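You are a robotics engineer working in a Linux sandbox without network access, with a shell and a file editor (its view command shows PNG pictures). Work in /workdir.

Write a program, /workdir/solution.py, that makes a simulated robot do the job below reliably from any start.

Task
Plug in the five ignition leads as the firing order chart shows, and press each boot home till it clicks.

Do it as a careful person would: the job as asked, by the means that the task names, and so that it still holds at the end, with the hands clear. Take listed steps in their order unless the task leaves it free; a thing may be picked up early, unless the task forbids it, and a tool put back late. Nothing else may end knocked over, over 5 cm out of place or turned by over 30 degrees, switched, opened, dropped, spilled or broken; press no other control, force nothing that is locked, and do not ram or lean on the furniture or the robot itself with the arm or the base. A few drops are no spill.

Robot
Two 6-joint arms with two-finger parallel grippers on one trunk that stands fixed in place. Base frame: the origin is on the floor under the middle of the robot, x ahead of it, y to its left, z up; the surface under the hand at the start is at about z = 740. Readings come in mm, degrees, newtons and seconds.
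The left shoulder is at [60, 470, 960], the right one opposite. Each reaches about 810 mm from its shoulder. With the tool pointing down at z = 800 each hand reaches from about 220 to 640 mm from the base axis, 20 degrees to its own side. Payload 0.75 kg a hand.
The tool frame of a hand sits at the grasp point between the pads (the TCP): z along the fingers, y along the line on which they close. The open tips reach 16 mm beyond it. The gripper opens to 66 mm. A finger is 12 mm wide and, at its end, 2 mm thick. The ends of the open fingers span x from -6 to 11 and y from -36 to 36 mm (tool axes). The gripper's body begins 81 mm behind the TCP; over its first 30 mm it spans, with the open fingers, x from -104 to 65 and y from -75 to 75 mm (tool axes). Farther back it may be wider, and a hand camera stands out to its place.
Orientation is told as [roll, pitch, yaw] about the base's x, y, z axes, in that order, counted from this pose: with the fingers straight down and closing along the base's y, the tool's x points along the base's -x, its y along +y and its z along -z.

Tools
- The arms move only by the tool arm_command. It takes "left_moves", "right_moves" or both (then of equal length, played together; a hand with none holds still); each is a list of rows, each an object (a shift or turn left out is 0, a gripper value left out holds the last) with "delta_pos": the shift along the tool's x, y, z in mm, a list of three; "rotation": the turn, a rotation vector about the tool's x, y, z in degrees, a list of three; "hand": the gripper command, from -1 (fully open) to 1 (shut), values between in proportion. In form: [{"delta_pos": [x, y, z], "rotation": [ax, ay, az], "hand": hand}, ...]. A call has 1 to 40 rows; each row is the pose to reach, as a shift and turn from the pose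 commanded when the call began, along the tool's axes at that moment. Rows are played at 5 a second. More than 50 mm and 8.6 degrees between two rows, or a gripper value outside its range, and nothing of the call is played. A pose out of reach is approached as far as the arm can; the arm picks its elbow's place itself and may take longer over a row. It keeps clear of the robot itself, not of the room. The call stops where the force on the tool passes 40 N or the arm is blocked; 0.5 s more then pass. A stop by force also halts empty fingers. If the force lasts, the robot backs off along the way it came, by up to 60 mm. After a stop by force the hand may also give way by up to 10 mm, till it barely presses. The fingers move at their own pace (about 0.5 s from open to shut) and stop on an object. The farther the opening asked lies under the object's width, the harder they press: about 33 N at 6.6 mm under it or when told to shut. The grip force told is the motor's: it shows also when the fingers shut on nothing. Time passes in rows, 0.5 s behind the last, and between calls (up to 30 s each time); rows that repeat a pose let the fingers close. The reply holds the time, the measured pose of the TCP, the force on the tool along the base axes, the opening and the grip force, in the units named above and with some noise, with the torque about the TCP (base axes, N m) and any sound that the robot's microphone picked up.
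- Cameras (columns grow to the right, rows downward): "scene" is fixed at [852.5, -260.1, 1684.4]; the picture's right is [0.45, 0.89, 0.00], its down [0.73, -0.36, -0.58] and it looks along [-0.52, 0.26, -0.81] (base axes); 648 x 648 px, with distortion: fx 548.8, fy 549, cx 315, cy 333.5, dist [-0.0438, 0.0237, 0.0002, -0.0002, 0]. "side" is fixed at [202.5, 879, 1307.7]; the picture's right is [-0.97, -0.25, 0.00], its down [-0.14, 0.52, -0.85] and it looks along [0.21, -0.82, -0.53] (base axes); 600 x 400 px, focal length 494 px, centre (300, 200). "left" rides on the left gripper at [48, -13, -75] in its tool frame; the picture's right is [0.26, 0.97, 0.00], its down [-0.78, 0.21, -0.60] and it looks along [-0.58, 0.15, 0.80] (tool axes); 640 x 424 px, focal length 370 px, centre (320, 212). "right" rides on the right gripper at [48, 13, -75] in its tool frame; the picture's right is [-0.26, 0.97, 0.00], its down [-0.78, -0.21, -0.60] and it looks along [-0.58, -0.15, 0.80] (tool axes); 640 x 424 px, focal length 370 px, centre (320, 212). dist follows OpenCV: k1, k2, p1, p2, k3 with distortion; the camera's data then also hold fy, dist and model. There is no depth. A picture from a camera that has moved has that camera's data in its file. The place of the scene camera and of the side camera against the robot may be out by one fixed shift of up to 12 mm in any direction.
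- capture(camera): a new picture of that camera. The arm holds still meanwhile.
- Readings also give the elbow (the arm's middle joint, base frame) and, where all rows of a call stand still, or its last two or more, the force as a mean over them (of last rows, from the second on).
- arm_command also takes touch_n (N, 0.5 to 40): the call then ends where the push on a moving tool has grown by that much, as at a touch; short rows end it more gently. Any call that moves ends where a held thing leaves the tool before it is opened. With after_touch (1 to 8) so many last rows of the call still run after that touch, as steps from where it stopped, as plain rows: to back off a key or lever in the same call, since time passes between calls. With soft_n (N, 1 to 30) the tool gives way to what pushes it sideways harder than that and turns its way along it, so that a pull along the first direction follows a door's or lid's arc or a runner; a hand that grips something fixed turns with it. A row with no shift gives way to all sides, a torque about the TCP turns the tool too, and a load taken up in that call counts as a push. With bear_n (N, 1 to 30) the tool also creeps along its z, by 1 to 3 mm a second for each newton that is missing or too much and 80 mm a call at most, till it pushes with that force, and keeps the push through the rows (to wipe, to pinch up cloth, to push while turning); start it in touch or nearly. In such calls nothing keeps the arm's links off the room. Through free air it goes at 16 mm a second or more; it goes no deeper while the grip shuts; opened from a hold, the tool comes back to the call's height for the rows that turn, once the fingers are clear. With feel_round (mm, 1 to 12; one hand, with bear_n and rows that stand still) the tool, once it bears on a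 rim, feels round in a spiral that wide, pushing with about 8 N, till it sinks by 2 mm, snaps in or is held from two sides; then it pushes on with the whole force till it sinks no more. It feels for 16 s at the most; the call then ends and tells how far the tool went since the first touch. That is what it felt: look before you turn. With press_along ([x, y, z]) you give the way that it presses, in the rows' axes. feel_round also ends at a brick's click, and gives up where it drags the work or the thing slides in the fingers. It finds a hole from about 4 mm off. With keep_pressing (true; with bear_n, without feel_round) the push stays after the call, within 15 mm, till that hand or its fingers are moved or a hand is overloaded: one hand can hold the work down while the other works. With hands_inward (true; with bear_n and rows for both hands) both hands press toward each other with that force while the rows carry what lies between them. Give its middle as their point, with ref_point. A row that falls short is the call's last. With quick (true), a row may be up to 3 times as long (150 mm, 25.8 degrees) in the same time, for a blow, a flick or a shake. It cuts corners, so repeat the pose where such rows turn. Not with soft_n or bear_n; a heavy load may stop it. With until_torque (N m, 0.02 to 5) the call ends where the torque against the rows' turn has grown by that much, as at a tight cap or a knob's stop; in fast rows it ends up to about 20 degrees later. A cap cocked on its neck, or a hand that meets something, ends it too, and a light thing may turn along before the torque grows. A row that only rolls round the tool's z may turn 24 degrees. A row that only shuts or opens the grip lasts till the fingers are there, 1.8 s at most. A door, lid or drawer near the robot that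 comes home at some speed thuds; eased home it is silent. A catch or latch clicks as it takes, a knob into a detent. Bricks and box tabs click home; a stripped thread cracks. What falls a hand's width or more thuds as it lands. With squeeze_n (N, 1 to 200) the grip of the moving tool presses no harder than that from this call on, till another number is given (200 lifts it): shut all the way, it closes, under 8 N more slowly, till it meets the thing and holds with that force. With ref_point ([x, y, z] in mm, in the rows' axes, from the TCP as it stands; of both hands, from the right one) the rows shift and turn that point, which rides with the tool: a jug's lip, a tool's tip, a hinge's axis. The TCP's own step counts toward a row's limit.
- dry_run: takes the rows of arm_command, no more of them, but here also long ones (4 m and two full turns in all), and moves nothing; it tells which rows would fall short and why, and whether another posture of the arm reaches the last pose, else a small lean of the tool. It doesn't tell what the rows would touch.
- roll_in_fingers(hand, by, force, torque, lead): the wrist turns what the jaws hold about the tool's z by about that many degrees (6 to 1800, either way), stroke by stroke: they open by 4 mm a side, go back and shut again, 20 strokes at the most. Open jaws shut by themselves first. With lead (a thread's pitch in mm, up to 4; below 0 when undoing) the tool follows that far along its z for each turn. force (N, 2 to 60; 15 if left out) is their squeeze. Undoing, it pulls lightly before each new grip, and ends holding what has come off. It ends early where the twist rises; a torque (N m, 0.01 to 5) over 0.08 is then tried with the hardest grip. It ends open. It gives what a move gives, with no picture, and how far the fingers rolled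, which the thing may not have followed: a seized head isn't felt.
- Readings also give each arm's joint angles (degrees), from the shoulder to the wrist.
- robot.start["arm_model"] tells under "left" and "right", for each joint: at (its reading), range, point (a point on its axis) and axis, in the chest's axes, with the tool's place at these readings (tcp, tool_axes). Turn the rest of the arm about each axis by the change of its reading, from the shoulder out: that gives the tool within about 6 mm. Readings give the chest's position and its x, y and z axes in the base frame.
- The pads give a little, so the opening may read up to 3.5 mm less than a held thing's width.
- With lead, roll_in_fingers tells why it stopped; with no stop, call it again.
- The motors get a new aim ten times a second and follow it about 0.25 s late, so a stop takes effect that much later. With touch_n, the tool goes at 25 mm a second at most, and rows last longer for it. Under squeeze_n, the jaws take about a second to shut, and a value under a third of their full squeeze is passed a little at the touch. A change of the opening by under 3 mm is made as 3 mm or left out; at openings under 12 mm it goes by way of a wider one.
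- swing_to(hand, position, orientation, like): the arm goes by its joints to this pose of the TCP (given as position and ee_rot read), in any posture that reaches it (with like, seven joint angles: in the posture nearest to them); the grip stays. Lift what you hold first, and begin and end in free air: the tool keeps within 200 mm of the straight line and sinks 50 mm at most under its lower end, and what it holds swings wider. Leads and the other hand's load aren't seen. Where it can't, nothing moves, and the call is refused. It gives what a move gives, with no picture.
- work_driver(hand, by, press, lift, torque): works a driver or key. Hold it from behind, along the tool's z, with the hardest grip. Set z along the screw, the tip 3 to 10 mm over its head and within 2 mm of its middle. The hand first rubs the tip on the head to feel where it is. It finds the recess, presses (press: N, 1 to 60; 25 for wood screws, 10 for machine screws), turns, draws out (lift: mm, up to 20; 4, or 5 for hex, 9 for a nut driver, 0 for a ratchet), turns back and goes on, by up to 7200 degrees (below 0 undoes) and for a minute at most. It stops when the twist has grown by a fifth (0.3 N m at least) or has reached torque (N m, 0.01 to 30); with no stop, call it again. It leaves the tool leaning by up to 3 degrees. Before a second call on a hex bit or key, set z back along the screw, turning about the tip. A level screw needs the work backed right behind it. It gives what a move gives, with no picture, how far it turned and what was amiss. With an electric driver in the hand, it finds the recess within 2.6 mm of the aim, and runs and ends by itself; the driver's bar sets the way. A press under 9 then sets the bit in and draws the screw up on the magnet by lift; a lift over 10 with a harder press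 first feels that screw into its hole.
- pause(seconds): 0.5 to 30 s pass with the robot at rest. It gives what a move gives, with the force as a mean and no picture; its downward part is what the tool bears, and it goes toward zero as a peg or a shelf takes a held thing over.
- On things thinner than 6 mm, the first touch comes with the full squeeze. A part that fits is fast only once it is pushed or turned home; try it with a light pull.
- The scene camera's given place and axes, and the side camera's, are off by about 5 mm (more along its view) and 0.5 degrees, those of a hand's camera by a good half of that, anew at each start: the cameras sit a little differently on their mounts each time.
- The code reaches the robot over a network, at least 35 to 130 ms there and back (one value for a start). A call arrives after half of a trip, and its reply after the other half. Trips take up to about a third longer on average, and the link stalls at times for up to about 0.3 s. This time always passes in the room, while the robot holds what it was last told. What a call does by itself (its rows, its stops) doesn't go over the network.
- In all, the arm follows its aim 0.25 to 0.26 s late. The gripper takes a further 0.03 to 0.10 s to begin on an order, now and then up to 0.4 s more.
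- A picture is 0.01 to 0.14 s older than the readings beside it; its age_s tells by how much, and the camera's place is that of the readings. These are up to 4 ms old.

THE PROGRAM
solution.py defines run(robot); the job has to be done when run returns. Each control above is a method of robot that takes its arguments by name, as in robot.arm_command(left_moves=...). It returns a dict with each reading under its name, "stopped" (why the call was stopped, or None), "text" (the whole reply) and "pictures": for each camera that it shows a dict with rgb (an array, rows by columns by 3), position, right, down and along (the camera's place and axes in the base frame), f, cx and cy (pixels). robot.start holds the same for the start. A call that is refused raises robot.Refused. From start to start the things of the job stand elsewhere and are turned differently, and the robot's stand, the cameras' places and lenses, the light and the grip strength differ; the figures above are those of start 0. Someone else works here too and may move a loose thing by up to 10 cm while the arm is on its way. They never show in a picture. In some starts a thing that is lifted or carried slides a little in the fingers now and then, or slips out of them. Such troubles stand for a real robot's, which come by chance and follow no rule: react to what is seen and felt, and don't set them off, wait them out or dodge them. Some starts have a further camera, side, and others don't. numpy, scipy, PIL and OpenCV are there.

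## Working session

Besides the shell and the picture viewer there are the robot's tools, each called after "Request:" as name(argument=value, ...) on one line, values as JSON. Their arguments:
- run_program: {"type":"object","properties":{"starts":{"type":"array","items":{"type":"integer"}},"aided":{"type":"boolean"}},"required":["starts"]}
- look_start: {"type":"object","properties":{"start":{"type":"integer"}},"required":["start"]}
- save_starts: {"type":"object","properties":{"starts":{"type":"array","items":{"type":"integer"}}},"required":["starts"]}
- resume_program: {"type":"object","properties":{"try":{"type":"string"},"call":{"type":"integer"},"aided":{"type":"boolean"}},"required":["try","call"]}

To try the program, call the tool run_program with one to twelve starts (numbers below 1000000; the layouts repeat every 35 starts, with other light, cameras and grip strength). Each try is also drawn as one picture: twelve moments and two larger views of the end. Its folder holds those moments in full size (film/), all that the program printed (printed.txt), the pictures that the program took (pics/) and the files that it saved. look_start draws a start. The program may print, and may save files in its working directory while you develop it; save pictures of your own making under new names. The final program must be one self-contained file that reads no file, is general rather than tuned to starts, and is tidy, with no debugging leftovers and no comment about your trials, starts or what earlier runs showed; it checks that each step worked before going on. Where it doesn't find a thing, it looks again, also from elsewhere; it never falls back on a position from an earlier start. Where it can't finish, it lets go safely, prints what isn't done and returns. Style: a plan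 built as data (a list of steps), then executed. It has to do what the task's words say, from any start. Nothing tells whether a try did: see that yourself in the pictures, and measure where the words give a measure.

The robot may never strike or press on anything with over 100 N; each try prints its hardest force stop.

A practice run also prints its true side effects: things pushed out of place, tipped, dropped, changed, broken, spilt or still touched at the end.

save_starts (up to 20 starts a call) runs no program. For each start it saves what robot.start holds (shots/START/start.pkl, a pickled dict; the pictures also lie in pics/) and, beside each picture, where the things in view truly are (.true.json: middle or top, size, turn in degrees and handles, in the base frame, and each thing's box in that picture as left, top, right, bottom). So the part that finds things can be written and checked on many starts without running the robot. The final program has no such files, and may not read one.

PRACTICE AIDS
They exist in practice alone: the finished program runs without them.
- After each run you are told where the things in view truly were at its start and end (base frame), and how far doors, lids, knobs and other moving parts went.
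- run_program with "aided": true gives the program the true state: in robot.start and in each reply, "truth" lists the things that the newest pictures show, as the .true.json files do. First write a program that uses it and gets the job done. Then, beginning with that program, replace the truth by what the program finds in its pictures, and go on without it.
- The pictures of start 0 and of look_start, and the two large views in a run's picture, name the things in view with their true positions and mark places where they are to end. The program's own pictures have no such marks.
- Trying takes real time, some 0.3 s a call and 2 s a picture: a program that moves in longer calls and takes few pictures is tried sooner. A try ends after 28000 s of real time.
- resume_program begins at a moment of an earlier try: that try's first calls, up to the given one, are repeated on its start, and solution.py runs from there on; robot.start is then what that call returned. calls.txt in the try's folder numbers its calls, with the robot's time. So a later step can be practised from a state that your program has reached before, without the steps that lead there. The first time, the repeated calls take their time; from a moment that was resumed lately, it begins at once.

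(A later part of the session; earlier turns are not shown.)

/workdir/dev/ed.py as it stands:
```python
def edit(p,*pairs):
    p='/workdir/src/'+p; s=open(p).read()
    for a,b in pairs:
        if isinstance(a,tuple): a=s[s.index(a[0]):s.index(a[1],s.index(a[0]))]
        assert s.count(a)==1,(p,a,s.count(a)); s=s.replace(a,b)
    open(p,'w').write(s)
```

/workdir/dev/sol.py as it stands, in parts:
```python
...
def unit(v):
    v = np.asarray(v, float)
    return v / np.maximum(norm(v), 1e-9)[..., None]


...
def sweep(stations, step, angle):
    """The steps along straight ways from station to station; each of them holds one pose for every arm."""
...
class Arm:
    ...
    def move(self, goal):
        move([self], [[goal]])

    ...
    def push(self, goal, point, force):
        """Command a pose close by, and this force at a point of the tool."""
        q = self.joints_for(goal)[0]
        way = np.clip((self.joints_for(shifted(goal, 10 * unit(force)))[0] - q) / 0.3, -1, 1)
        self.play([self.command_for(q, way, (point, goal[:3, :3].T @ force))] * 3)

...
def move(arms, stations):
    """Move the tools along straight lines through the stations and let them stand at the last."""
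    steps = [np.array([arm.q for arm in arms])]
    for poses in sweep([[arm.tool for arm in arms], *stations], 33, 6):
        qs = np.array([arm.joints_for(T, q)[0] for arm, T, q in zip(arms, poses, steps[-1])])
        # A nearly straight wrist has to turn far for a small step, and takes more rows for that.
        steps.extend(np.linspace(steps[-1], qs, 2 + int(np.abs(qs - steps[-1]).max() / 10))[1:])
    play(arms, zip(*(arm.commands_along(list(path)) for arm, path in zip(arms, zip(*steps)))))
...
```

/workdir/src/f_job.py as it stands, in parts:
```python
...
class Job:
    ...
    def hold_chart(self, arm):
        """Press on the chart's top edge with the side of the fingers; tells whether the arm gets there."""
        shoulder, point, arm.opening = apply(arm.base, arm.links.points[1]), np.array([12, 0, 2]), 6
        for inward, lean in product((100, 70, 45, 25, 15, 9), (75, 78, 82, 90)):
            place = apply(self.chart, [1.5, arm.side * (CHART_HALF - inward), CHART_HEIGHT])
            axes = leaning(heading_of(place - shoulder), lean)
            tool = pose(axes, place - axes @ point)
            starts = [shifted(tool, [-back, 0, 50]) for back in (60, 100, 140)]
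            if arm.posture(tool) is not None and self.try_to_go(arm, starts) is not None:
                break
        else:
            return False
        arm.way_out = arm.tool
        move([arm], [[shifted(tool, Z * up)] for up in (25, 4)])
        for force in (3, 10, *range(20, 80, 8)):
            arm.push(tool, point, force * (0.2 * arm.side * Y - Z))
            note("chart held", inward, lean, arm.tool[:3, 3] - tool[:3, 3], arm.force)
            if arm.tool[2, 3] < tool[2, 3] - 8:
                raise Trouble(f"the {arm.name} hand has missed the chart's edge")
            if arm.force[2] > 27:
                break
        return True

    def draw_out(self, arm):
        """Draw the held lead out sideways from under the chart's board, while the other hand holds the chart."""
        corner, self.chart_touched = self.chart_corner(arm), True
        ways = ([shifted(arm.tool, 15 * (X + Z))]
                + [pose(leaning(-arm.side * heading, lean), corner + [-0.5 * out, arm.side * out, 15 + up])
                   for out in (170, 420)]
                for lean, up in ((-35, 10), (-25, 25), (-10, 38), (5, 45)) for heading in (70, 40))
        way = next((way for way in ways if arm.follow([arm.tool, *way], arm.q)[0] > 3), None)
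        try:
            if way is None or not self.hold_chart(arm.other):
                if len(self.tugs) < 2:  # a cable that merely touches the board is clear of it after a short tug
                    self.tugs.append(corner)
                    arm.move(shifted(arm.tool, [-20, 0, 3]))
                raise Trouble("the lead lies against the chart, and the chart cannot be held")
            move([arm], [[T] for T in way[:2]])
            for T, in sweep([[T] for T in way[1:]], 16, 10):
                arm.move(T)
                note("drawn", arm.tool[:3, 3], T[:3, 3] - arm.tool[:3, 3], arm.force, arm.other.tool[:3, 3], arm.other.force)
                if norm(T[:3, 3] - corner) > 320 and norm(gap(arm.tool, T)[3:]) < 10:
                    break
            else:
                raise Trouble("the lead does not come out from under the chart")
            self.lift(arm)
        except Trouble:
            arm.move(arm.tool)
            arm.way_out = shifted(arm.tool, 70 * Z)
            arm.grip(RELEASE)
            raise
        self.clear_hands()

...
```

```bash
cd /workdir/dev && python3 - <<'E'
from ed import edit
edit('f_job.py',
('for force in (3, 10, *range(20, 80, 8)):','for force in (3, 10, *range(20, 60, 6)):'),
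('arm.force[2] > 27','arm.force[2] > 21'),
('''            for T, in sweep([[T] for T in way[1:]], 16, 10):
                arm.move(T)
''','''            for T, in sweep([[T] for T in way[1:]], 12, 10):
                arm.push(T, np.zeros(3), unit(T[:3, 3] - corner))
'''))
E
sh build.sh
```

```text
(no output)
```

Request:
resume_program(try="runs/068_start122", call=222, aided=true)

```text
start 122: the program ran to its end; ended at 524 s after 59 calls; force stops 0; side effects: none; picture: runs/071_start122/film.png
truly, at the start (base frame, mm): red ignition lead middle [531.0, 514.0, 744.0]; red short boot middle [405.0, 499.0, 748.0], turned 108.0 degrees; red long boot middle [410.0, 446.0, 749.0], turned 108.0 degrees; red ignition lead middle [498.0, 339.0, 746.0]; red short boot middle [374.0, 363.0, 748.0], turned 91.0 degrees; red long boot middle [363.0, 311.0, 749.0], turned 90.0 degrees; red ignition lead middle [442.0, -242.0, 744.0]; red short boot middle [326.0, -193.0, 748.0], turned 79.0 degrees; red long boot middle [304.0, -242.0, 749.0], turned 78.0 degrees; red ignition lead middle [477.0, -457.0, 744.0]; red short boot middle [382.0, -374.0, 748.0], turned 60.0 degrees; red long boot middle [346.0, -413.0, 749.0], turned 60.0 degrees; black ignition lead middle [268.0, 86.0, 744.0]; black short boot middle [263.0, 243.0, 748.0], turned 2.0 degrees; black short boot middle [274.0, -71.0, 748.0], turned -178.0 degrees
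truly, at the end (base frame, mm): red ignition lead middle [580.0, 629.0, 746.0]; red short boot middle [463.0, 626.0, 749.0], turned -81.0 degrees; red long boot middle [446.0, 598.0, 749.0], turned -71.0 degrees; red ignition lead middle [470.0, 444.0, 744.0]; red short boot middle [340.0, 376.0, 748.0], turned 120.0 degrees; red long boot middle [458.0, 303.0, 749.0], turned 159.0 degrees; red ignition lead middle [475.0, 72.0, 953.0]; red short boot middle [425.0, 136.0, 843.0], turned 83.0 degrees; red long boot middle [508.0, 7.0, 811.0], turned 97.0 degrees; red ignition lead middle [476.0, 4.0, 950.0]; red short boot middle [424.0, 84.0, 843.0], turned 46.0 degrees; red long boot middle [508.0, -78.0, 811.0], turned 89.0 degrees; black ignition lead middle [268.0, 86.0, 744.0]; black short boot middle [263.0, 243.0, 748.0], turned 2.0 degrees; black short boot middle [274.0, -71.0, 748.0], turned -178.0 degrees; firing order chart middle [664.0, 149.0, 873.0], turned -91.0 degrees
```

Request:
resume_program(try="runs/068_start198", call=427, aided=true)

```text
start 198: the program ran to its end; ended at 928 s after 68 calls; force stops 0; side effects: none; picture: runs/072_start198/film.png
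truly, at the start (base frame, mm): red ignition lead middle [476.0, 381.0, 744.0]; red short boot middle [355.0, 344.0, 748.0], turned 119.0 degrees; red long boot middle [369.0, 293.0, 749.0], turned 118.0 degrees; red ignition lead middle [408.0, 282.0, 745.0]; red short boot middle [288.0, 266.0, 748.0], turned 103.0 degrees; red long boot middle [288.0, 213.0, 749.0], turned 102.0 degrees; red ignition lead middle [496.0, -314.0, 747.0]; red short boot middle [378.0, -271.0, 748.0], turned 80.0 degrees; red long boot middle [358.0, -319.0, 749.0], turned 83.0 degrees; red ignition lead middle [389.0, -480.0, 744.0]; red short boot middle [278.0, -419.0, 748.0], turned 73.0 degrees; red long boot middle [251.0, -466.0, 749.0], turned 72.0 degrees; black ignition lead middle [240.0, -135.0, 744.0]; black short boot middle [239.0, 22.0, 748.0], turned 0.0 degrees; black short boot middle [241.0, -292.0, 748.0], turned -180.0 degrees
truly, at the end (base frame, mm): red ignition lead middle [440.0, -1.0, 944.0]; red short boot middle [372.0, -16.0, 843.0], turned -160.0 degrees; red long boot middle [508.0, -7.0, 811.0], turned -67.0 degrees; red ignition lead middle [487.0, -85.0, 948.0]; red short boot middle [424.0, -16.0, 843.0], turned 8.0 degrees; red long boot middle [508.0, -178.0, 811.0], turned 83.0 degrees; red ignition lead middle [505.0, -377.0, 749.0]; red short boot middle [367.0, -302.0, 749.0], turned -23.0 degrees; red long boot middle [449.0, -548.0, 749.0], turned 143.0 degrees; red ignition lead middle [475.0, -29.0, 952.0]; red short boot middle [424.0, 36.0, 843.0], turned 109.0 degrees; red long boot middle [508.0, -92.0, 811.0], turned 82.0 degrees; black ignition lead middle [399.0, -60.0, 932.0]; black short boot middle [398.0, 10.0, 843.0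], turned -48.0 degrees; black short boot middle [398.0, -140.0, 863.0], turned 76.0 degrees; firing order chart middle [661.0, -115.0, 873.0], turned -90.0 degrees
```

```bash
cd /workdir; for d in runs/071_start122 runs/072_start198; do echo $d; grep -a "^drawn\|chart held\|TR\|stopped\|thud\|Error" $d/log.txt | cut -c1-170; done
```

```text
runs/071_start122
chart held 15 78 [ 0.11 -0.92 -1.09] [11.75 10.79 0.55]
chart held 15 78 [ 0.52 -1.18 -2.22] [8.14 7.34 5.82]
chart held 15 78 [-0.05 -1.07 -2.59] [ 9.91 10.97 11.6 ]
chart held 15 78 [-1.01 -1.85 -2.47] [-3.26 1.52 12.45]
chart held 15 78 [-0.97 -2.83 -2.49] [-3.46 -0.2 15.11]
chart held 15 78 [-1.3 -2.6 -2.69] [ 2.22 6.21 17.76]
chart held 15 78 [-1.32 -3.82 -2.79] [10.2 10.83 21.41]
drawn [ 80.16 420.74 31.77] [-2.33 1.94 -0.47] [10.09 -3.29 -5.08] [ 326.18 -163.77 274.71] [ 7.34 9.06 21.95]
drawn [ 76.65 425.9 33. ] [-4.03 7.2 -1.7 ] [10.83 -5.09 -4.46] [ 326.18 -163.87 274.71] [ 7.35 9.25 22.05]
drawn [ 73.13 429.27 33.15] [-5.72 14.25 -1.85] [10.52 -7.5 -5.27] [ 326.18 -164.07 274.81] [ 6.12 7.82 21.9 ]
drawn [ 71.91 433.16 33.95] [-9.7 20.77 -2.65] [ 12.26 -10.1 -4.02] [ 326.28 -164.16 274.82] [ 5.23 7.5 21.91]
drawn [ 70.2 436.26 34.89] [-13.2 28.08 -3.59] [ 13.72 -12.66 -3.64] [ 326.28 -164.26 274.92] [ 4.42 6.85 21.93]
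drawn [ 68.71 441.56 35.72] [-16.92 33.21 -4.42] [ 14.62 -15.32 -3.3 ] [ 326.18 -164.27 274.92] [ 4.18 6.97 22.06]
drawn [ 63.71 453.31 35.27] [-17.13 31.86 -3.97] [ 13.97 -14.75 -3.06] [ 326.08 -163.76 275.31] [ 3.96 6.76 21.85]
drawn [ 59.78 463.18 35.87] [-18.41 32.41 -4.57] [ 13.86 -14.78 -2.46] [ 324.41 -161.46 275.31] [ 3.11 6.34 21.76]
drawn [ 55.07 471.62 34.8 ] [-18.91 34.4 -3.5 ] [ 14.16 -15.91 -3.04] [ 322.73 -159.26 275.61] [ 2.85 7.22 22.16]
drawn [ 52.85 479.51 36.1 ] [-21.9 36.91 -4.8 ] [ 14.76 -17.83 -2.24] [ 321.15 -156.65 275.71] [ 2.63 7.86 22.13]
drawn [ 39.02 509.41 36.26] [-13.27 17.43 -4.96] [ 13.86 -17.05 -1.37] [ 321.03 -156.54 275.61] [ 2.91 7.22 21.56]
drawn [ 21.93 538.46 33.98] [-1.39 -1.2 -2.68] [ 6.54 -0.2 -3.38] [ 321.22 -156.93 275.62] [ 1.38 5.84 22.07]
v10@280 TRUTH after scene [664.0, 149.0, 873.0] {'yaw': -91.0}
runs/072_start198
chart held 25 75 [ 1.28 0.25 -0. ] [ 12.45 -11. 4.27]
chart held 25 75 [ 1.03 0.75 -0.25] [ 10.98 -10.4 9.21]
chart held 25 75 [ 0.06 1.78 -0.62] [ 8.4 -8.84 15.05]
chart held 25 75 [ 0.53 2.25 -0.62] [-4.65 -0.96 17.01]
chart held 25 75 [ 0.74 3.47 -0.53] [-2.25 -1.81 21.36]
drawn [ 83.91 -511.01 31.09] [0.22 0.61 0.21] [10.12 2.5 -6.03] [322.05 70.37 276.94] [-0.14 -3.91 22.59]
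drawn [ 79.79 -518.94 31.7 ] [-0.88 -1.87 -0.4 ] [ 9.61 3.14 -5.83] [322.06 70.39 276.92] [-0.72 -2.95 22.11]
drawn [ 75.24 -525.74 30.67] [-1.53 -5.49 0.63] [10.19 4.21 -5.9 ] [322.16 70.49 276.92] [-0.88 -3.13 22.37]
drawn [ 71.8 -531.35 30.26] [ -3.3 -10.3 1.04] [11.05 5.42 -5.65] [322.16 70.49 276.92] [-0.97 -3.1 22.55]
drawn [ 68.61 -534.62 31.51] [ -5.32 -17.44 -0.21] [11.81 8.88 -5.55] [322.06 70.39 276.92] [-1.54 -2.46 22.77]
drawn [ 66.51 -537.93 31.74] [ -8.43 -24.55 -0.44] [12.92 11.4 -5.36] [322.06 70.39 277.02] [-1.59 -2.69 22.61]
drawn [ 62.99 -541.43 31.67] [-10.12 -31.47 -0.37] [14.23 13.93 -5.22] [322.17 70.51 277.12] [-1.91 -2.87 23.2 ]
drawn [ 62.1 -545.59 32.6 ] [-14.44 -37.73 -1.3 ] [15.61 16.82 -5.45] [321.87 69.99 277.13] [-1.77 -2.98 22.67]
drawn [ 60. -549.83 33.41] [-17.54 -43.9 -2.11] [16.19 18.44 -5.19] [321.18 68.98 277.34] [-1.63 -3.22 22.47]
drawn [ 59.91 -552.9 34.05] [-22.66 -51.25 -2.75] [17.36 21.45 -4.66] [320.69 68.17 277.15] [-1.01 -3.9 22.82]
  [484 arm_command] {'stopped': 'stopped in row 3 (right hand): the arm was blocked; the commanded pose is now the measured one'}
TROUBLE the right arm was stopped: stopped in row 3 (right hand): the arm was blocked; the commanded pose is now the measured one
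v14@494 TRUTH after scene [661.0, -115.0, 873.0] {'yaw': -90.0}
```

```bash
cd /workdir; ls; ls dev; wc -l src/* dev/src/* 2>/dev/null; ls runs | tail -20
```

```text
dev
pics
runs
shots
solution.py
src
src_030
src_033
src_036
src_037
src_057
src_063
start0
v
__pycache__
ba0.py
bases.pk
bfit0.py
bfit1.py
bfit2.py
build.sh
charts0.pk
charts1.pk
comp.py
comp2.py
devsol.py
dry.pk
dv.py
ed.py
edge0.py
eng.pkl
ex.py
exp.txt
exp_block.py
exp_chart.py
exp_draw.py
exp_res.py
final.py
fr.py
hook.py
hook2.py
kin0.py
kin1.py
lag.py
lib.py
o0.txt
o1.txt
pp.py
ps.py
rail.pk
reach.py
reach2.py
reach3.py
rec.py
res0.pkl
res1.pkl
resume_chart.py
sc0.py
sol.py
sol030.py
state0.pk
steps_chart.py
strip.py
summ.py
sv.py
t1.py
t10.py
t11.py
t12.py
t13.py
t14.py
t15.py
t16.py
t17.py
t18.py
t19.py
t2.py
t20.py
t21.py
t22.py
t23.py
t24.py
t25.py
t26.py
t27.py
t28.py
t3.py
t30.py
t31.py
t32.py
t33.py
t34.py
t35.py
t36.py
t37.py
t38.py
t39.py
t4.py
t5.py
t6.py
t7.py
t8.py
t9.py
tri0.py
util.py
   123 src/a_geom.py
   225 src/b_shapes.py
   373 src/c_view.py
   326 src/d_arm.py
   218 src/e_room.py
   839 src/f_job.py
     4 src/z_dev.py
  2108 total
064_start198
064_start227
064_start233
065_start122
066_start122
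067_start122
068_start122
068_start142
068_start157
068_start163
068_start177
068_start192
068_start198
068_start227
068_start233
068_start262
069_start122
070_start198
071_start122
072_start198
```

```bash
cd /workdir; cat src/f_job.py
```

```text
# -------------------------------------------------------------------- the job

# heading (toward the arm's own side), lean, camera distance
BEARING_VIEWS = ((-45, 5, 290), (-100, 5, 250), (-90, 40, 260), (-45, 30, 215), (5, 45, 235), (25, 5, 230),
                 (-30, -25, 220))
# Where the cameras look for loose boots: beside the engine, in front of it and farther out.
BESIDE = {"left": [(-50, 210), (-50, 340), (-50, 460)], "right": [(-50, -330), (-50, -460), (-50, -580)]}
IN_FRONT = {"left": [(-130, 100), (-140, 270), (-130, -30)], "right": [(-130, -200), (-140, -390), (-130, -70)]}
FARTHER = {"left": [(110, 280), (110, 420), (20, 30)], "right": [(110, -400), (110, -540), (20, -130)]}
SEARCH = {colour: {name: first[name] + second[name] + FARTHER[name] for name in FARTHER}
          for colour, first, second in (("red", BESIDE, IN_FRONT), ("black", IN_FRONT, BESIDE))}
# About where the other boot hangs when this one is held: ahead of, left of and above the hand.
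HANG = {LONG: (90, 0, -215), SHORT: (105, 0, -305), BLACK: (180, 0, -175)}
# Views of a hanging boot: heading (toward the other hand), lean, distance, how far off the boot may be.
WIDE_VIEWS = ((80, 40, 320, 150), (105, 40, 320, 150), (55, 40, 320, 150), (80, 25, 420, 200))
NEAR_VIEWS = ((60, 42, 220, 60), (105, 42, 220, 60), (82, 58, 220, 60), (125, 35, 220, 60), (40, 35, 220, 60))


def find_engine(pictures):
    """The base frame's pose in the engine's frame, from the fixed cameras."""
    found = [seek_engine_on_table(pictures[name]) for name in ("scene", "side") if name in pictures]
    found = [T for T, fit in sorted(found, key=lambda pair: -pair[1].count) if fit.share > 0.3 and fit.count > 150]
    if not found:
        return None
    place = np.mean([T for T in found if norm(T[:2, 3] - found[0][:2, 3]) < 50], axis=0)
    return inverse(pose(turn(Z * heading_of(place[:3, 0])), [*place[:2, 3], TABLE_Z]))


def free_flanks(view, boot, frame):
    """How far from a lying boot's axis there is nothing but table, on its narrower side."""
    offsets = np.arange(boot.radius + 2, 25)
    points = np.array([[[side * u, 0, h] for side in (1, -1) for h in range(-22, 0, 3)] for u in offsets])
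    pixels = view.project(apply(frame, points))
    taken = (view.sample(pixels, view.colours["red"]) > 0.5) & view.shows(pixels)
    return offsets[np.argmax(np.r_[taken.sum(1)[:-1] > 1, True])]


def shows_whole(view, place):
    """Whether nothing hides any of the red lead that lies at this place."""
    patches = ndimage.label(ndimage.binary_dilation(view.colours["red"] > 0.5, iterations=4))[0]
    column, row = np.clip(view.project(place).astype(int), 0, np.array(patches.shape[::-1]) - 1)
    return view.shows(np.argwhere(patches == patches[row, column])[:, ::-1]).all()


class Grasp(namedtuple("Grasp", "angle roll bite opening")):
    """A way to take a boot: its angle to the fingers, the hand's roll about it, how deep and wide the jaws go."""

    @property
    def hold(self):
        return hold_for(self.angle, self.bite)

    def tool(self, frame, back=0):
        """The tool's pose at a boot with this frame, or this far short of it."""
        return frame @ nudge([0, 0, self.roll, 0, 0, 0]) @ shifted(inverse(self.hold), back * Y)

    def unlike(self, other):
        return np.abs(np.subtract(self, other)) @ [1, 0.5, 4, 0.3]


Side = namedtuple("Side", "rating frame grasp")


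class Job:
    def __init__(self, robot):
        self.robot, self.random = robot, np.random.default_rng(0)
        self.arms, self.order, self.lead, self.seated, self.ends = [], [], None, {}, {}
        self.empty, self.failed, self.joins, self.views = Counter(), [], 0, []
        self.chart, self.chart_touched, self.tugs = None, False, []

    @property
    def done(self):
        return [lead for lead in LEADS if all(socket in self.seated for socket in lead.sockets)]

    def clicked(self, socket):
        return socket in self.seated and not self.seated[socket].stop_short

    # Getting about

    @property
    def solids(self):
        return [solid for socket, end in self.seated.items() for solid in seated_solids(end.boot, socket)]

    @property
    def anchor(self):
        """Where a lead that is plugged in at one end is fast."""
        sockets = self.lead.sockets if self.lead else ()
        return next((SOCKETS[socket] + 60 * Z for socket in sockets if socket in self.seated), None)

    def room(self, arms, cables=()):
        return Room(arms, self.solids, [*map(arch_of, self.done), *cables], self.anchor, self.lead and self.lead.length)

    def travel(self, arms, choices, cables=(), tries=120):
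        """Go through free air to the first choice (a goal for each arm) that can be reached; gives it, or None."""
        room = self.room(arms, cables)
        for goals in choices:
            route = room.route(goals, self.random, tries)
            if route:
                for arm in arms:
                    arm.way_out = None
                move(arms, route)
                for arm in arms:
                    if not arm.in_step:
                        arm.swing(arm.aim)
                return goals
        return None

    def try_to_go(self, arm, goals, cables=(), tries=120):
        reached = self.travel([arm], ([goal] for goal in goals), cables, tries)
        return reached and reached[0]

    def go(self, arm, goals, cables=()):
        goal = self.try_to_go(arm, goals, cables)
        if goal is None:
            raise Trouble(f"the {arm.name} arm finds no free way")
        return goal

    @staticmethod
    def parking(arm):
        return pose(DOWN, apply(arm.base, arm.links.points[1]) + [270, -40 * arm.side, 70])

    def park(self, arm):
        if norm(arm.tool[:3, 3] - self.parking(arm)[:3, 3]) > 80:
            self.go(arm, [shifted(self.parking(arm), Z * up) for up in (0, 50)])

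    def clear_hands(self):
        """Open each hand that holds no boot, draw it back the way it came and park it."""
        for arm in self.arms:
            if not arm.boot:
                if not arm.opening:
                    arm.grip(RELEASE)
                if arm.way_out is not None:
                    way_out, arm.way_out = arm.way_out, None
                    arm.move(way_out)
                self.park(arm)

    # Getting ready

    def find_bearings(self):
        pictures = self.robot.start["pictures"]
        base = find_engine(pictures)
        if base is None:
            base = find_engine(self.robot.capture(camera="scene")["pictures"])
        if base is None:
            raise Trouble("the engine is not to be seen")
        self.arms = [Arm(self.robot, name, base) for name in ("left", "right")]
        self.arms[0].other, self.arms[1].other = self.arms[::-1]
        for arm in self.arms:
            arm.swing(arm.posture(self.parking(arm)))

    def calibrate(self, side):
        """Look at the engine from several sides to learn an arm's errors."""
        arm, target, hues = self.arms[side], np.array([30, (10, -95)[side], 65]), []
        for heading, lean, distance in BEARING_VIEWS:
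            goals = (arm.aimed(leaning(arm.side * heading, lean + more), target, distance) for more in range(0, 45, 5))
            if self.try_to_go(arm, (goal for goal in goals if goal[2, 3] > 150), tries=12) is not None:
                arm.rest()
                if not arm.sightings:
                    arm.measure_mount()
                view = arm.look()
                known = len(arm.sightings) > 3
                fit = fit_engine(view, view.pose, (6, 4, 3, 2)) if known else seek_engine_from_hand(view)
                note("cal", arm.name, heading, lean, gap(view.pose, fit.pose), round(fit.count), round(fit.share, 2))
                if fit.share > 0.33 and fit.count > 70:
                    arm.learn(fit)
                    view.pose = fit.pose
                    hues.append(view.table_hues())
                    self.views.append(view)
        self.park(arm)
        if len(arm.sightings) < 4:
            raise Trouble(f"the {arm.name} hand's camera does not find the engine")
        arm.tan = np.median(np.concatenate(hues), axis=0)

    def find_chart(self):
        """Find the chart in the views of the engine, or else in new ones from above."""
        for _ in range(2):
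            views = self.views or [self.survey(arm, (170, 160 * arm.side - 60)) for arm in self.arms]
            views, self.views = [view for view in views if view], []
            for view in views:
                view.cover(block(*HEAD, 400))
            chart, share = seek_chart(views) if views else (None, 0)
            note("chart", chart[:3, 3], heading_of(chart[:3, 0]), share)
            if share > 0.2:
                self.chart = chart
                return
        print("the chart is not to be seen")

    def choose_order(self):
        self.order = [(lead, ends) for lead, ends in arrange(self.arms, LEADS, []) if ends]
        note("order", [[(e.arm.name, e.socket, e.heading, e.angle) for e in ends] for _, ends in self.order])

    # Picking a lead up

    def spot(self, view, boot, ways, near=None, within=np.inf):
        """Loose boots in a picture."""
        def allowed(points):
            close = norm(points - near) < within if near is not None else True
            return close & (points[:, 2] > -15) & ~hidden(points + 2 * Z, view.eye, ENGINE.solids + self.solids)

        return [sighting for sighting in spot_boots(view, boot, ways, allowed)
                if least_distance(ENGINE.solids + self.solids, sighting.middle[None]) > 0]

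    def spot_again(self, view, boot, frame, within):
        """The best sighting of a boot that was seen about here before."""
        place, found = apply(frame, -10 * Z), [sight_boot(view, boot, frame, [6, 10, 1, 8, 8, 8], 5)]
        if found[0].score < 0.7:
            found += self.spot(view, boot, ANY_WAY, place, within)
        best = max(found, key=lambda s: s.score - norm(s.middle - place) / within / 3)
        note("refind", gap(frame, best.pose), [round(float(s.score), 2) for s in found])
        return best

    def survey(self, arm, target):
        """Look down on a part of the table; gives None if the arm cannot."""
        out = heading_of(np.subtract(target, apply(arm.base, arm.links.points[1])[:2]))
        goals = (arm.aimed(leaning(out * share, lean), [*target, 5], distance, 10)
                 for distance in (380, 450) for lean in (-22, -10, 0, 10, 25) for share in (0.3, 1))
        self.park(arm.other)
        arm.opening = OPEN
        return None if self.try_to_go(arm, goals, tries=30) is None else arm.look()

    def grasps(self, end, frame, liked):
        """The ways to take a boot that lies on something, those most like the given one first."""
        arm, middle = end.arm, apply(frame, -10 * Z)
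        room, solids, floor = self.room([arm]), self.solids + [arm.slab], min(0, middle[2] - end.boot.radius)
        choices = product({*(end.angle + np.array([0, 3, 7, 12, 20])), 80, 90},
                          {side * roll for side in (1, -1) for roll in (0, 8, 12, 16, 20, 25, 30, 40, 50, 75)},
                          (BITE, 6.5, 5, 3.8, 2.8), {liked.opening, 2 * end.boot.radius + 5.5})
        tried, cramped = set(), []
        for grasp in sorted((Grasp(*choice) for choice in choices), key=liked.unlike):
            key = grasp._replace(bite=0)
            if key in tried:
                continue
            tool, above = grasp.tool(frame), grasp.tool(frame, 75)
            hand = apply(tool, hand_points(2 * round(grasp.opening / 2), arm.side))
            if furniture_distance(hand, floor) > 0.4:
                tried.add(key)
                body = hand[norm(hand - tool[:3, 3]) > 45]
                if min(furniture_distance(body, floor), least_distance(solids, hand)) > 6:
                    ease, path = arm.follow([above, tool], arm.posture(above))
                    if ease > 0 and room.margins(path[:1]).min() > -15:
                        resting, moving = (arm.slab_gap(arm.command_for(path[-1], way), grasp.opening)
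                                           for way in (0, np.sign(path[-1] - path[-2])))
                        if min(resting, moving) > 2:
                            yield grasp
                        elif resting > 0:
                            cramped.append((-min(resting, moving), grasp))
        yield from (grasp for _, grasp in sorted(cramped))

    def failures_at(self, place):
        return sum(norm(place - other) < 20 for other in self.failed)

    def merit(self, end, view, sighting):
        """How good a boot is to pick up (0 to 1)."""
        best = Grasp(end.angle, 0, BITE, 28)
        grasp = next(self.grasps(end, sighting.pose, best), None)
        if grasp is None:
            return 0
        return (ramp(sighting.score, 0, 0.55) * (0.3 + 0.7 * ramp(free_flanks(view, end.boot, sighting.pose), 11, 18))
                * (1 - 0.6 * ramp(best.unlike(grasp), 0, 45)) * 0.4 ** self.failures_at(sighting.middle))

    def choose_boot(self, ends):
        """Look over the table for a handy boot; failing one, for any of this kind of lead that a hand can take."""
        colour, rated, views = ends[0].boot.colour, [(0, None, None)], []

        def rate(end, view, ways, worth):
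            found = [(worth * self.merit(end, view, seen), end, seen) for seen in self.spot(view, end.boot, ways)]
            note("survey", end.arm.name, end.boot.pin, [(round(m, 2), round(s.score, 2), s.middle) for m, _, s in found])
            rated.extend(found)
            rated.sort(key=lambda choice: -choice[0])
            return bool(found)

        places = [(end, place) for places in zip(*(SEARCH[colour][end.arm.name] for end in ends[::-1]))
                  for end, place in zip(ends[::-1], places)]
        for k, (end, place) in enumerate(sorted(places, key=lambda choice: self.empty[colour, choice[1]])):
            view = self.survey(end.arm, place)
            self.empty[colour, place] += view is None or not rate(end, view, LYING, 1)
            views += [(end.arm, view)] if view else []
            if rated[0][0] > max(0.9 - 0.12 * k, 0.15):
                return rated[0][1:]
        for (arm, view), end in product(views, ends):
            rate(end._replace(arm=arm), view, ANY_WAY, 0.8 if end.arm is arm else 0.4)
        if rated[0][1] is None:
            raise Trouble(f"no {colour} boot lies within reach")
        return rated[0][1:]

    def fetch(self, lead, ends):
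        """Pick up a lead of this kind; one that only the wrong hand can take is laid down elsewhere first."""
        self.lead, colour = lead, lead.boots[0].colour
        for _ in range(4):
            end, sighting = self.choose_boot(ends)
            pinched = colour == "red" and self.pinched_boot(ends, end, sighting)
            if pinched and not self.failures_at(sighting.middle):
                # Free leads go first, as drawing this one out might sweep them off the table.
                self.failed.append(sighting.middle)
< truncated lines 294-550 >
...eading_of(-o[1][:3, 1])), o[2].angle) for o in rated[:3]])
        return rated

    def bring_round(self, end):
        """Have the other hand shift and turn the lead till its hanging boot is handy; gives sightings and sides."""
        arm, holder, meeting = end.arm, end.arm.other, self.meeting(end.arm.other)
        sightings = self.sight_hanging(arm, end.boot, meeting, WIDE_VIEWS, 0.45)
        for attempt in range(5):
            if not sightings:
                raise Trouble("the hanging boot is not to be seen")
            frame, cable, held = crossed(sightings), trace_cable(sightings), holder.tool
            sure, place, rated = attempt and len(sightings) == 2, apply(frame, -10 * Z), []
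            sides = self.sides_to_take(end, frame, cable, held) if sure else []
            now = sides[0].rating if sides else -1
            note("hang offset", turn(-Z * facing(held)) @ (place - held[:3, 3]))
            for yaw in (0, 25, -25, 50, -50, 75, -75, 100, -100):
                if now > 0.7 or rated and rated[-1][0] > 0.8:
                    break
                motion = pose(turn(Z * yaw), meeting - turn(Z * yaw) @ place)
                rated += [(side.rating - abs(yaw) / 600, motion @ held)
                          for side in self.sides_to_take(end, motion @ frame, apply(motion, cable), motion @ held)[:1]]
            best = max([now] + [rating for rating, _ in rated])
            if now > max(best - 0.1 * attempt, 0.1):
                return sightings, cable, sides[:6]
            if sure and best <= 0.1:
                break
            self.try_to_go(holder, [goal for _, goal in sorted(rated, key=lambda choice: -choice[0])], tries=30)
            holder.rest(1.5)
            sightings = self.sight_hanging(arm, end.boot, apply(holder.tool @ inverse(held), place), NEAR_VIEWS, np.inf)
        raise Trouble("the hanging boot does not come handy")

    def take(self, end):
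        """Take the boot that hangs from the other hand."""
        arm, boot = end.arm, end.boot
        arm.opening = OPEN
        sightings, cable, sides = self.bring_round(end)
        goals, frame = [side.grasp.tool(side.frame, 70) for side in sides], sides[0].frame
        arm.opening = sides[0].grasp.opening
        arm.way_out = self.go(arm, goals, [cable, self.hanging_cable(arm.other, boot, frame), apply(frame, [boot.tip])])
        _, frame, grasp = next(side for side, goal in zip(sides, goals) if goal is arm.way_out)
        for back in (30, 0):
            near = self.spot_again(arm.look(), boot, frame, 25)
            if near.score > 0.7 and norm(near.middle - apply(frame, -10 * Z)) > 4:
                sightings = [near]
            elif near.score > 0.4:
                sightings.append(near)
            seen = crossed(sightings)
            frame = boot_pose(seen[:3, 3], seen[:3, 2], frame[:3, 1])
            arm.settle(grasp.tool(frame, back), 1.5)
        for _ in range(2):
            near = self.spot_again(arm.look(), boot, frame, 25)
            if near.score < 0.4 or gap(frame, near.pose)[4] > -3.5:
                break
            # The gripper's motor has met the cable and pushes the boot away.
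            grasp = grasp._replace(angle=grasp.angle + 4)
            arm.settle(grasp.tool(frame), 1.5)
        self.close(end, grasp.hold)
        arm.way_out = None

    def join(self, ends):
        """Get the lead's other end into the free hand."""
        held, free = sorted(ends, key=lambda end: not end.arm.boot)
        self.joins += 1
        if self.joins > 3:
            self.let_go(held.arm)
            raise Trouble("the lead has to be picked up anew")
        self.lift(held.arm)
        if self.joins > 1:
            self.shake(held.arm)
        self.present(held.arm, (15, -15, 35)[self.joins - 1])
        self.take(free)

    # Plugging in

    def ways_in(self, end):
        """The best ways to plug in a boot as the hand now holds it; lets go if there is none."""
        arm, ways = end.arm, []
        steepest = 77 if arm.other.boot else 180  # a boot that the other hand can hold up again is not kept askew
        if self.measure_hold(arm) and bite_of(arm.hold) > 2.5 and angle_between(arm.hold[:3, 2], Z) < steepest:
            for stop_short in (0, 20) if end.boot is LONG else (0,):
                ways = ways or ranked((Way(end._replace(heading=end.heading + more, stop_short=stop_short), arm.hold)
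                                       for more in (0, 4, -4, 8, -8, 16, -16, 30, -30)), self.done)
        note("ways", end.socket, [(w.end.heading, w.end.stop_short, round(w.rating(self.done), 2)) for w in ways[:3]],
             angle_between(arm.hold[:3, 2], Z), bite_of(arm.hold), inverse(arm.hold)[2, 3])
        if not ways:
            self.let_go(arm)
            raise Trouble(f"the boot sat badly in the {arm.name} hand")
        return sorted(ways, key=lambda way: abs(way.end.heading - end.heading) / 60 - way.rating(self.done))[:3]

    def approach(self, ends):
        """Bring the held boots near their sockets."""
        ends = sorted(ends, key=lambda end: -end.arm.tool[2, 3])
        arms = [end.arm for end in ends]
        for ways in zip(*((ways * 3)[:3] for ways in map(self.ways_in, ends))):
            if self.travel(arms, [[socket_poses(way.end, way.end.arm.hold)[0] for way in ways]], tries=300):
                self.ends.update({way.end.arm: way.end for way in ways})
                return
        if len(arms) == 2:
            self.let_go(arms[0])
        raise Trouble("the boots cannot be brought to their sockets")

    def sight_socket(self, end):
        """From just over the socket, check the hold and see how far the socket is from where it should be."""
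        arm, boot, before = end.arm, end.boot, end.arm.hold
        arm.settle(socket_poses(end, arm.hold)[1], 2)
        view = self.measure_hold(arm)
        if view is None or (np.abs(gap(before, arm.hold)) > [4, 4, 90, 4, 4, 4]).any():
            raise Trouble(f"the boot has slid in the {arm.name} hand")
        frame = arm.tool @ arm.hold
        view.cover(apply(frame, boot.outline(apply(inverse(frame), view.eye))[0]), 3)
        fit = fit_engine(view, view.pose, (8, 5, 3, 2, 2), 5)
        shift = apply(view.pose @ inverse(fit.pose), SOCKETS[end.socket]) - SOCKETS[end.socket]
        note("engine", gap(view.pose, fit.pose), round(fit.count), round(fit.share, 2), shift)
        return shift if fit.share > 0.25 and fit.count > 25 and norm(shift) < 6 else np.zeros(3)

    def press(self, end, mouth):
        """Push the boot in at this place till it clicks or goes no deeper; gives where its tip has got to."""
        arm, boot, tip = end.arm, end.boot, apply(end.arm.hold, end.boot.tip)
        over = standing(mouth + Z * boot.pin, end.heading) @ inverse(arm.hold)
        if apply(arm.tool, tip)[2] > mouth[2]:
            arm.settle(shifted(over, 4 * Z), 0.7, tip)
            for _ in range(3):  # a plugged cable may push the hand aside
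                aside = (apply(arm.tool, tip) - mouth) * [1, 1, 0]
                if 1.5 < norm(aside) < 12:
                    over = shifted(over, -0.8 * aside)
                    arm.move(shifted(over, 4 * Z))
        force, depth = 1, (mouth - apply(arm.tool, tip))[2]
        while "snap" not in arm.heard:
            if force > 38 or force > 9 and depth < 0.6 or force > 17 and depth < 2.5:
                break
            if end.stop_short and depth > boot.pin - end.stop_short - 3:
                break
            arm.push(shifted(over, -Z * min(depth + 4, boot.pin + 1)), tip, -force * Z)
            before, depth = depth, (mouth - apply(arm.tool, tip))[2]
            note(f"   push {force}", apply(arm.tool, tip) - mouth, arm.force)
            force += 4 * (depth < before + 1.5)
        return apply(arm.tool, tip)

    def plug(self, arm):
        """Plug in the boot that this hand holds; after a miss, try the likeliest place that is left."""
        end, misses = self.ends[arm], []
        ahead, socket = turn(Z * end.heading), SOCKETS[end.socket]
        offsets = np.mgrid[-6:6.1:0.5, -4:4.1:0.5, 0:1].reshape(3, -1).T
        offsets = offsets[np.argsort(norm(offsets * [1, 1.4, 0]))] @ ahead.T
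        arm.heard = ""
        try:
            for _ in range(8):
                mouth = socket + self.sight_socket(end) - 1.0 * ahead[:, 0]
                if end.boot is LONG and Way(end, arm.hold).rating(self.done) < 0.05:
                    end = end._replace(stop_short=20)
                offset = next((c for c in offsets if all(norm((c - miss)[:2]) > 2.2 for miss in misses)), offsets[0])
                stop = self.press(end, mouth + offset) - mouth
                note("pressed", end.socket, offset, stop, ahead.T @ stop, arm.heard)
                if "snap" in arm.heard or stop[2] < -FIRM:
                    return
                arm.move(shifted(arm.tool, Z * (8 - stop[2])))
                misses.append(stop)
            raise Trouble(f"the boot does not find {end.socket}")
        finally:
            self.withdraw(end)

    def withdraw(self, end):
        """Leave a boot that stands in its socket, and note how far it is short of home; lift any other."""
        arm, clicked = end.arm, "snap" in end.arm.heard
        depth = SOCKETS[end.socket][2] - apply(arm.tool @ arm.hold, end.boot.tip)[2]
        if clicked or depth > FIRM:
            self.seated[end.socket] = end._replace(stop_short=0 if clicked else max(end.boot.pin - depth, 1))
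            arm.boot, arm.way_out = None, shifted(arm.tool, 45 * turn(Z * end.heading) @ -X + 25 * Z)
            # A light push keeps a short boot from being lifted by a hand that lies on a plugged cable.
            push = apply(arm.hold, end.boot.tip), arm.hold[:3, 2] * (0 if end.boot is LONG else 8)
            arm.play([arm.command_for(arm.q, push=push)] * 2)
            self.clear_hands()
        else:
            self.seated.pop(end.socket, None)
            arm.move(shifted(arm.tool, Z * max(0, 25 + depth)))

    def take_standing(self, end):
        """Close the hand round a boot that stands in its socket."""
        arm, hold, up = end.arm, hold_for(end.angle, BITE), self.seated[end.socket].stop_short
        arm.opening, arm.heard = RELEASE, ""
        arm.way_out = self.go(arm, [socket_poses(end._replace(stop_short=up), hold)[3]])
        view = arm.look()
        frames = [standing(SOCKETS[end.socket] + Z * (up + more), end.heading) for more in (0, -4, 4, 8)]
        fit = max((fit_boot(view, end.boot, frame, [1, 1, 1, 1.5, 1.5, 3]) for frame in frames), key=lambda f: f.count)
        seen = fit.share > 0.25
        note("standing", up, gap(frames[0], fit.pose), round(fit.count), round(fit.share, 2))
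        arm.settle((standing(fit.pose[:3, 3], end.heading) if seen else frames[0]) @ inverse(hold), 1)
        try:
            self.close(end, hold)
        except Trouble:
            if not seen:
                del self.seated[end.socket]
            raise

    def press_home(self, end):
        """If a boot has not clicked yet, take it anew and press it on."""
        if self.clicked(end.socket):
            return
        if end.socket not in self.seated:
            raise Trouble(f"the boot does not stand in {end.socket}")
        self.take_standing(end)
        try:
            self.press(end, np.r_[apply(end.arm.tool @ end.arm.hold, end.boot.tip)[:2], SOCKETS[end.socket][2]])
        finally:
            self.withdraw(end)
        if not self.clicked(end.socket):
            raise Trouble(f"the boot does not click in {end.socket}")

    def unplug(self, end):
        """Draw a boot out again, so that its lead can be held up anew."""
        self.take_standing(end)
        arm, start = end.arm, end.arm.tool
        try:
            for force in range(4, 38, 3):
                arm.push(shifted(start, 2 * Z), apply(arm.hold, end.boot.tip), force * Z)
                if "pop" in arm.heard or arm.tool[2, 3] > start[2, 3] + 10:
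                    break
        finally:
            if "pop" in arm.heard:
                del self.seated[end.socket]
            else:
                arm.boot = None
        if not arm.boot:
            raise Trouble(f"the boot does not come out of {end.socket}")
        arm.move(shifted(start, Z * (end.boot.pin + 45)))
        self.try_to_go(arm, (shifted(start, Z * up) for up in (460, 390, 320)))

    # The plan

    def steps_for(self, lead, ends):
        """The steps that are left for one lead, as things stand."""
        loose = [end for end in ends if end.socket not in self.seated]
        held = [end for end in loose if end.arm.boot and lead is self.lead]
        steps = [(self.press_home, end) for end in ends if end not in loose]
        if len(loose) == 1 and not held:
            steps.append((self.unplug, next(end for end in ends if end not in loose)))
            loose = ends
        elif loose and not held:
            steps.append((self.fetch, lead, ends))
        if len(held) < len(loose):
            steps.append((self.join, ends))
        if loose:
            steps.append((self.approach, loose))
        for end in loose:
            steps += [(self.plug, end.arm), (self.press_home, end)]
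        return [Step(lead.name, step[0], step[1:]) for step in steps]

    def plan(self, given_up):
        """All the steps that are left."""
        steps = [Step("the hands", self.clear_hands, ())]
        steps += [Step("the hands", self.let_go, (arm,))
                  for arm in self.arms if arm.boot and self.lead.name in given_up]
        for lead, ends in self.order:
            if lead.name not in given_up:
                steps += self.steps_for(lead, ends)
        return steps


Step = namedtuple("Step", "topic action arguments")
PATIENCE = 12  # how often one topic may go wrong


def execute(steps):
    """Run steps in turn; gives the topic of one that went wrong, or None."""
    for step in steps:
        note("==", step.topic, step.action.__name__)
        try:
            step.action(*step.arguments)
        except (Trouble, ValueError, LookupError, cv2.error) as trouble:
            print(f"{step.topic}: {trouble}")
            return step.topic
    return None


def run(robot):
    job = Job(robot)
    preparation = [Step("the engine", job.find_bearings, ()), Step("the left arm", job.calibrate, (0,)),
                   Step("the right arm", job.calibrate, (1,)), Step("the chart", job.find_chart, ()),
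                   Step("the order", job.choose_order, ())]
    if all(any(execute([step]) is None for _ in range(3)) for step in preparation):
        setbacks = Counter()
        while setbacks["the hands"] < PATIENCE:
            topic = execute(job.plan([topic for topic in setbacks if setbacks[topic] >= PATIENCE]))
            if topic is None:
                break
            setbacks[topic] += 1
    missing = [socket for socket in SOCKETS if not job.clicked(socket)]
    print("Not plugged in: " + ", ".join(missing) if missing else "All five leads are plugged in.")
```

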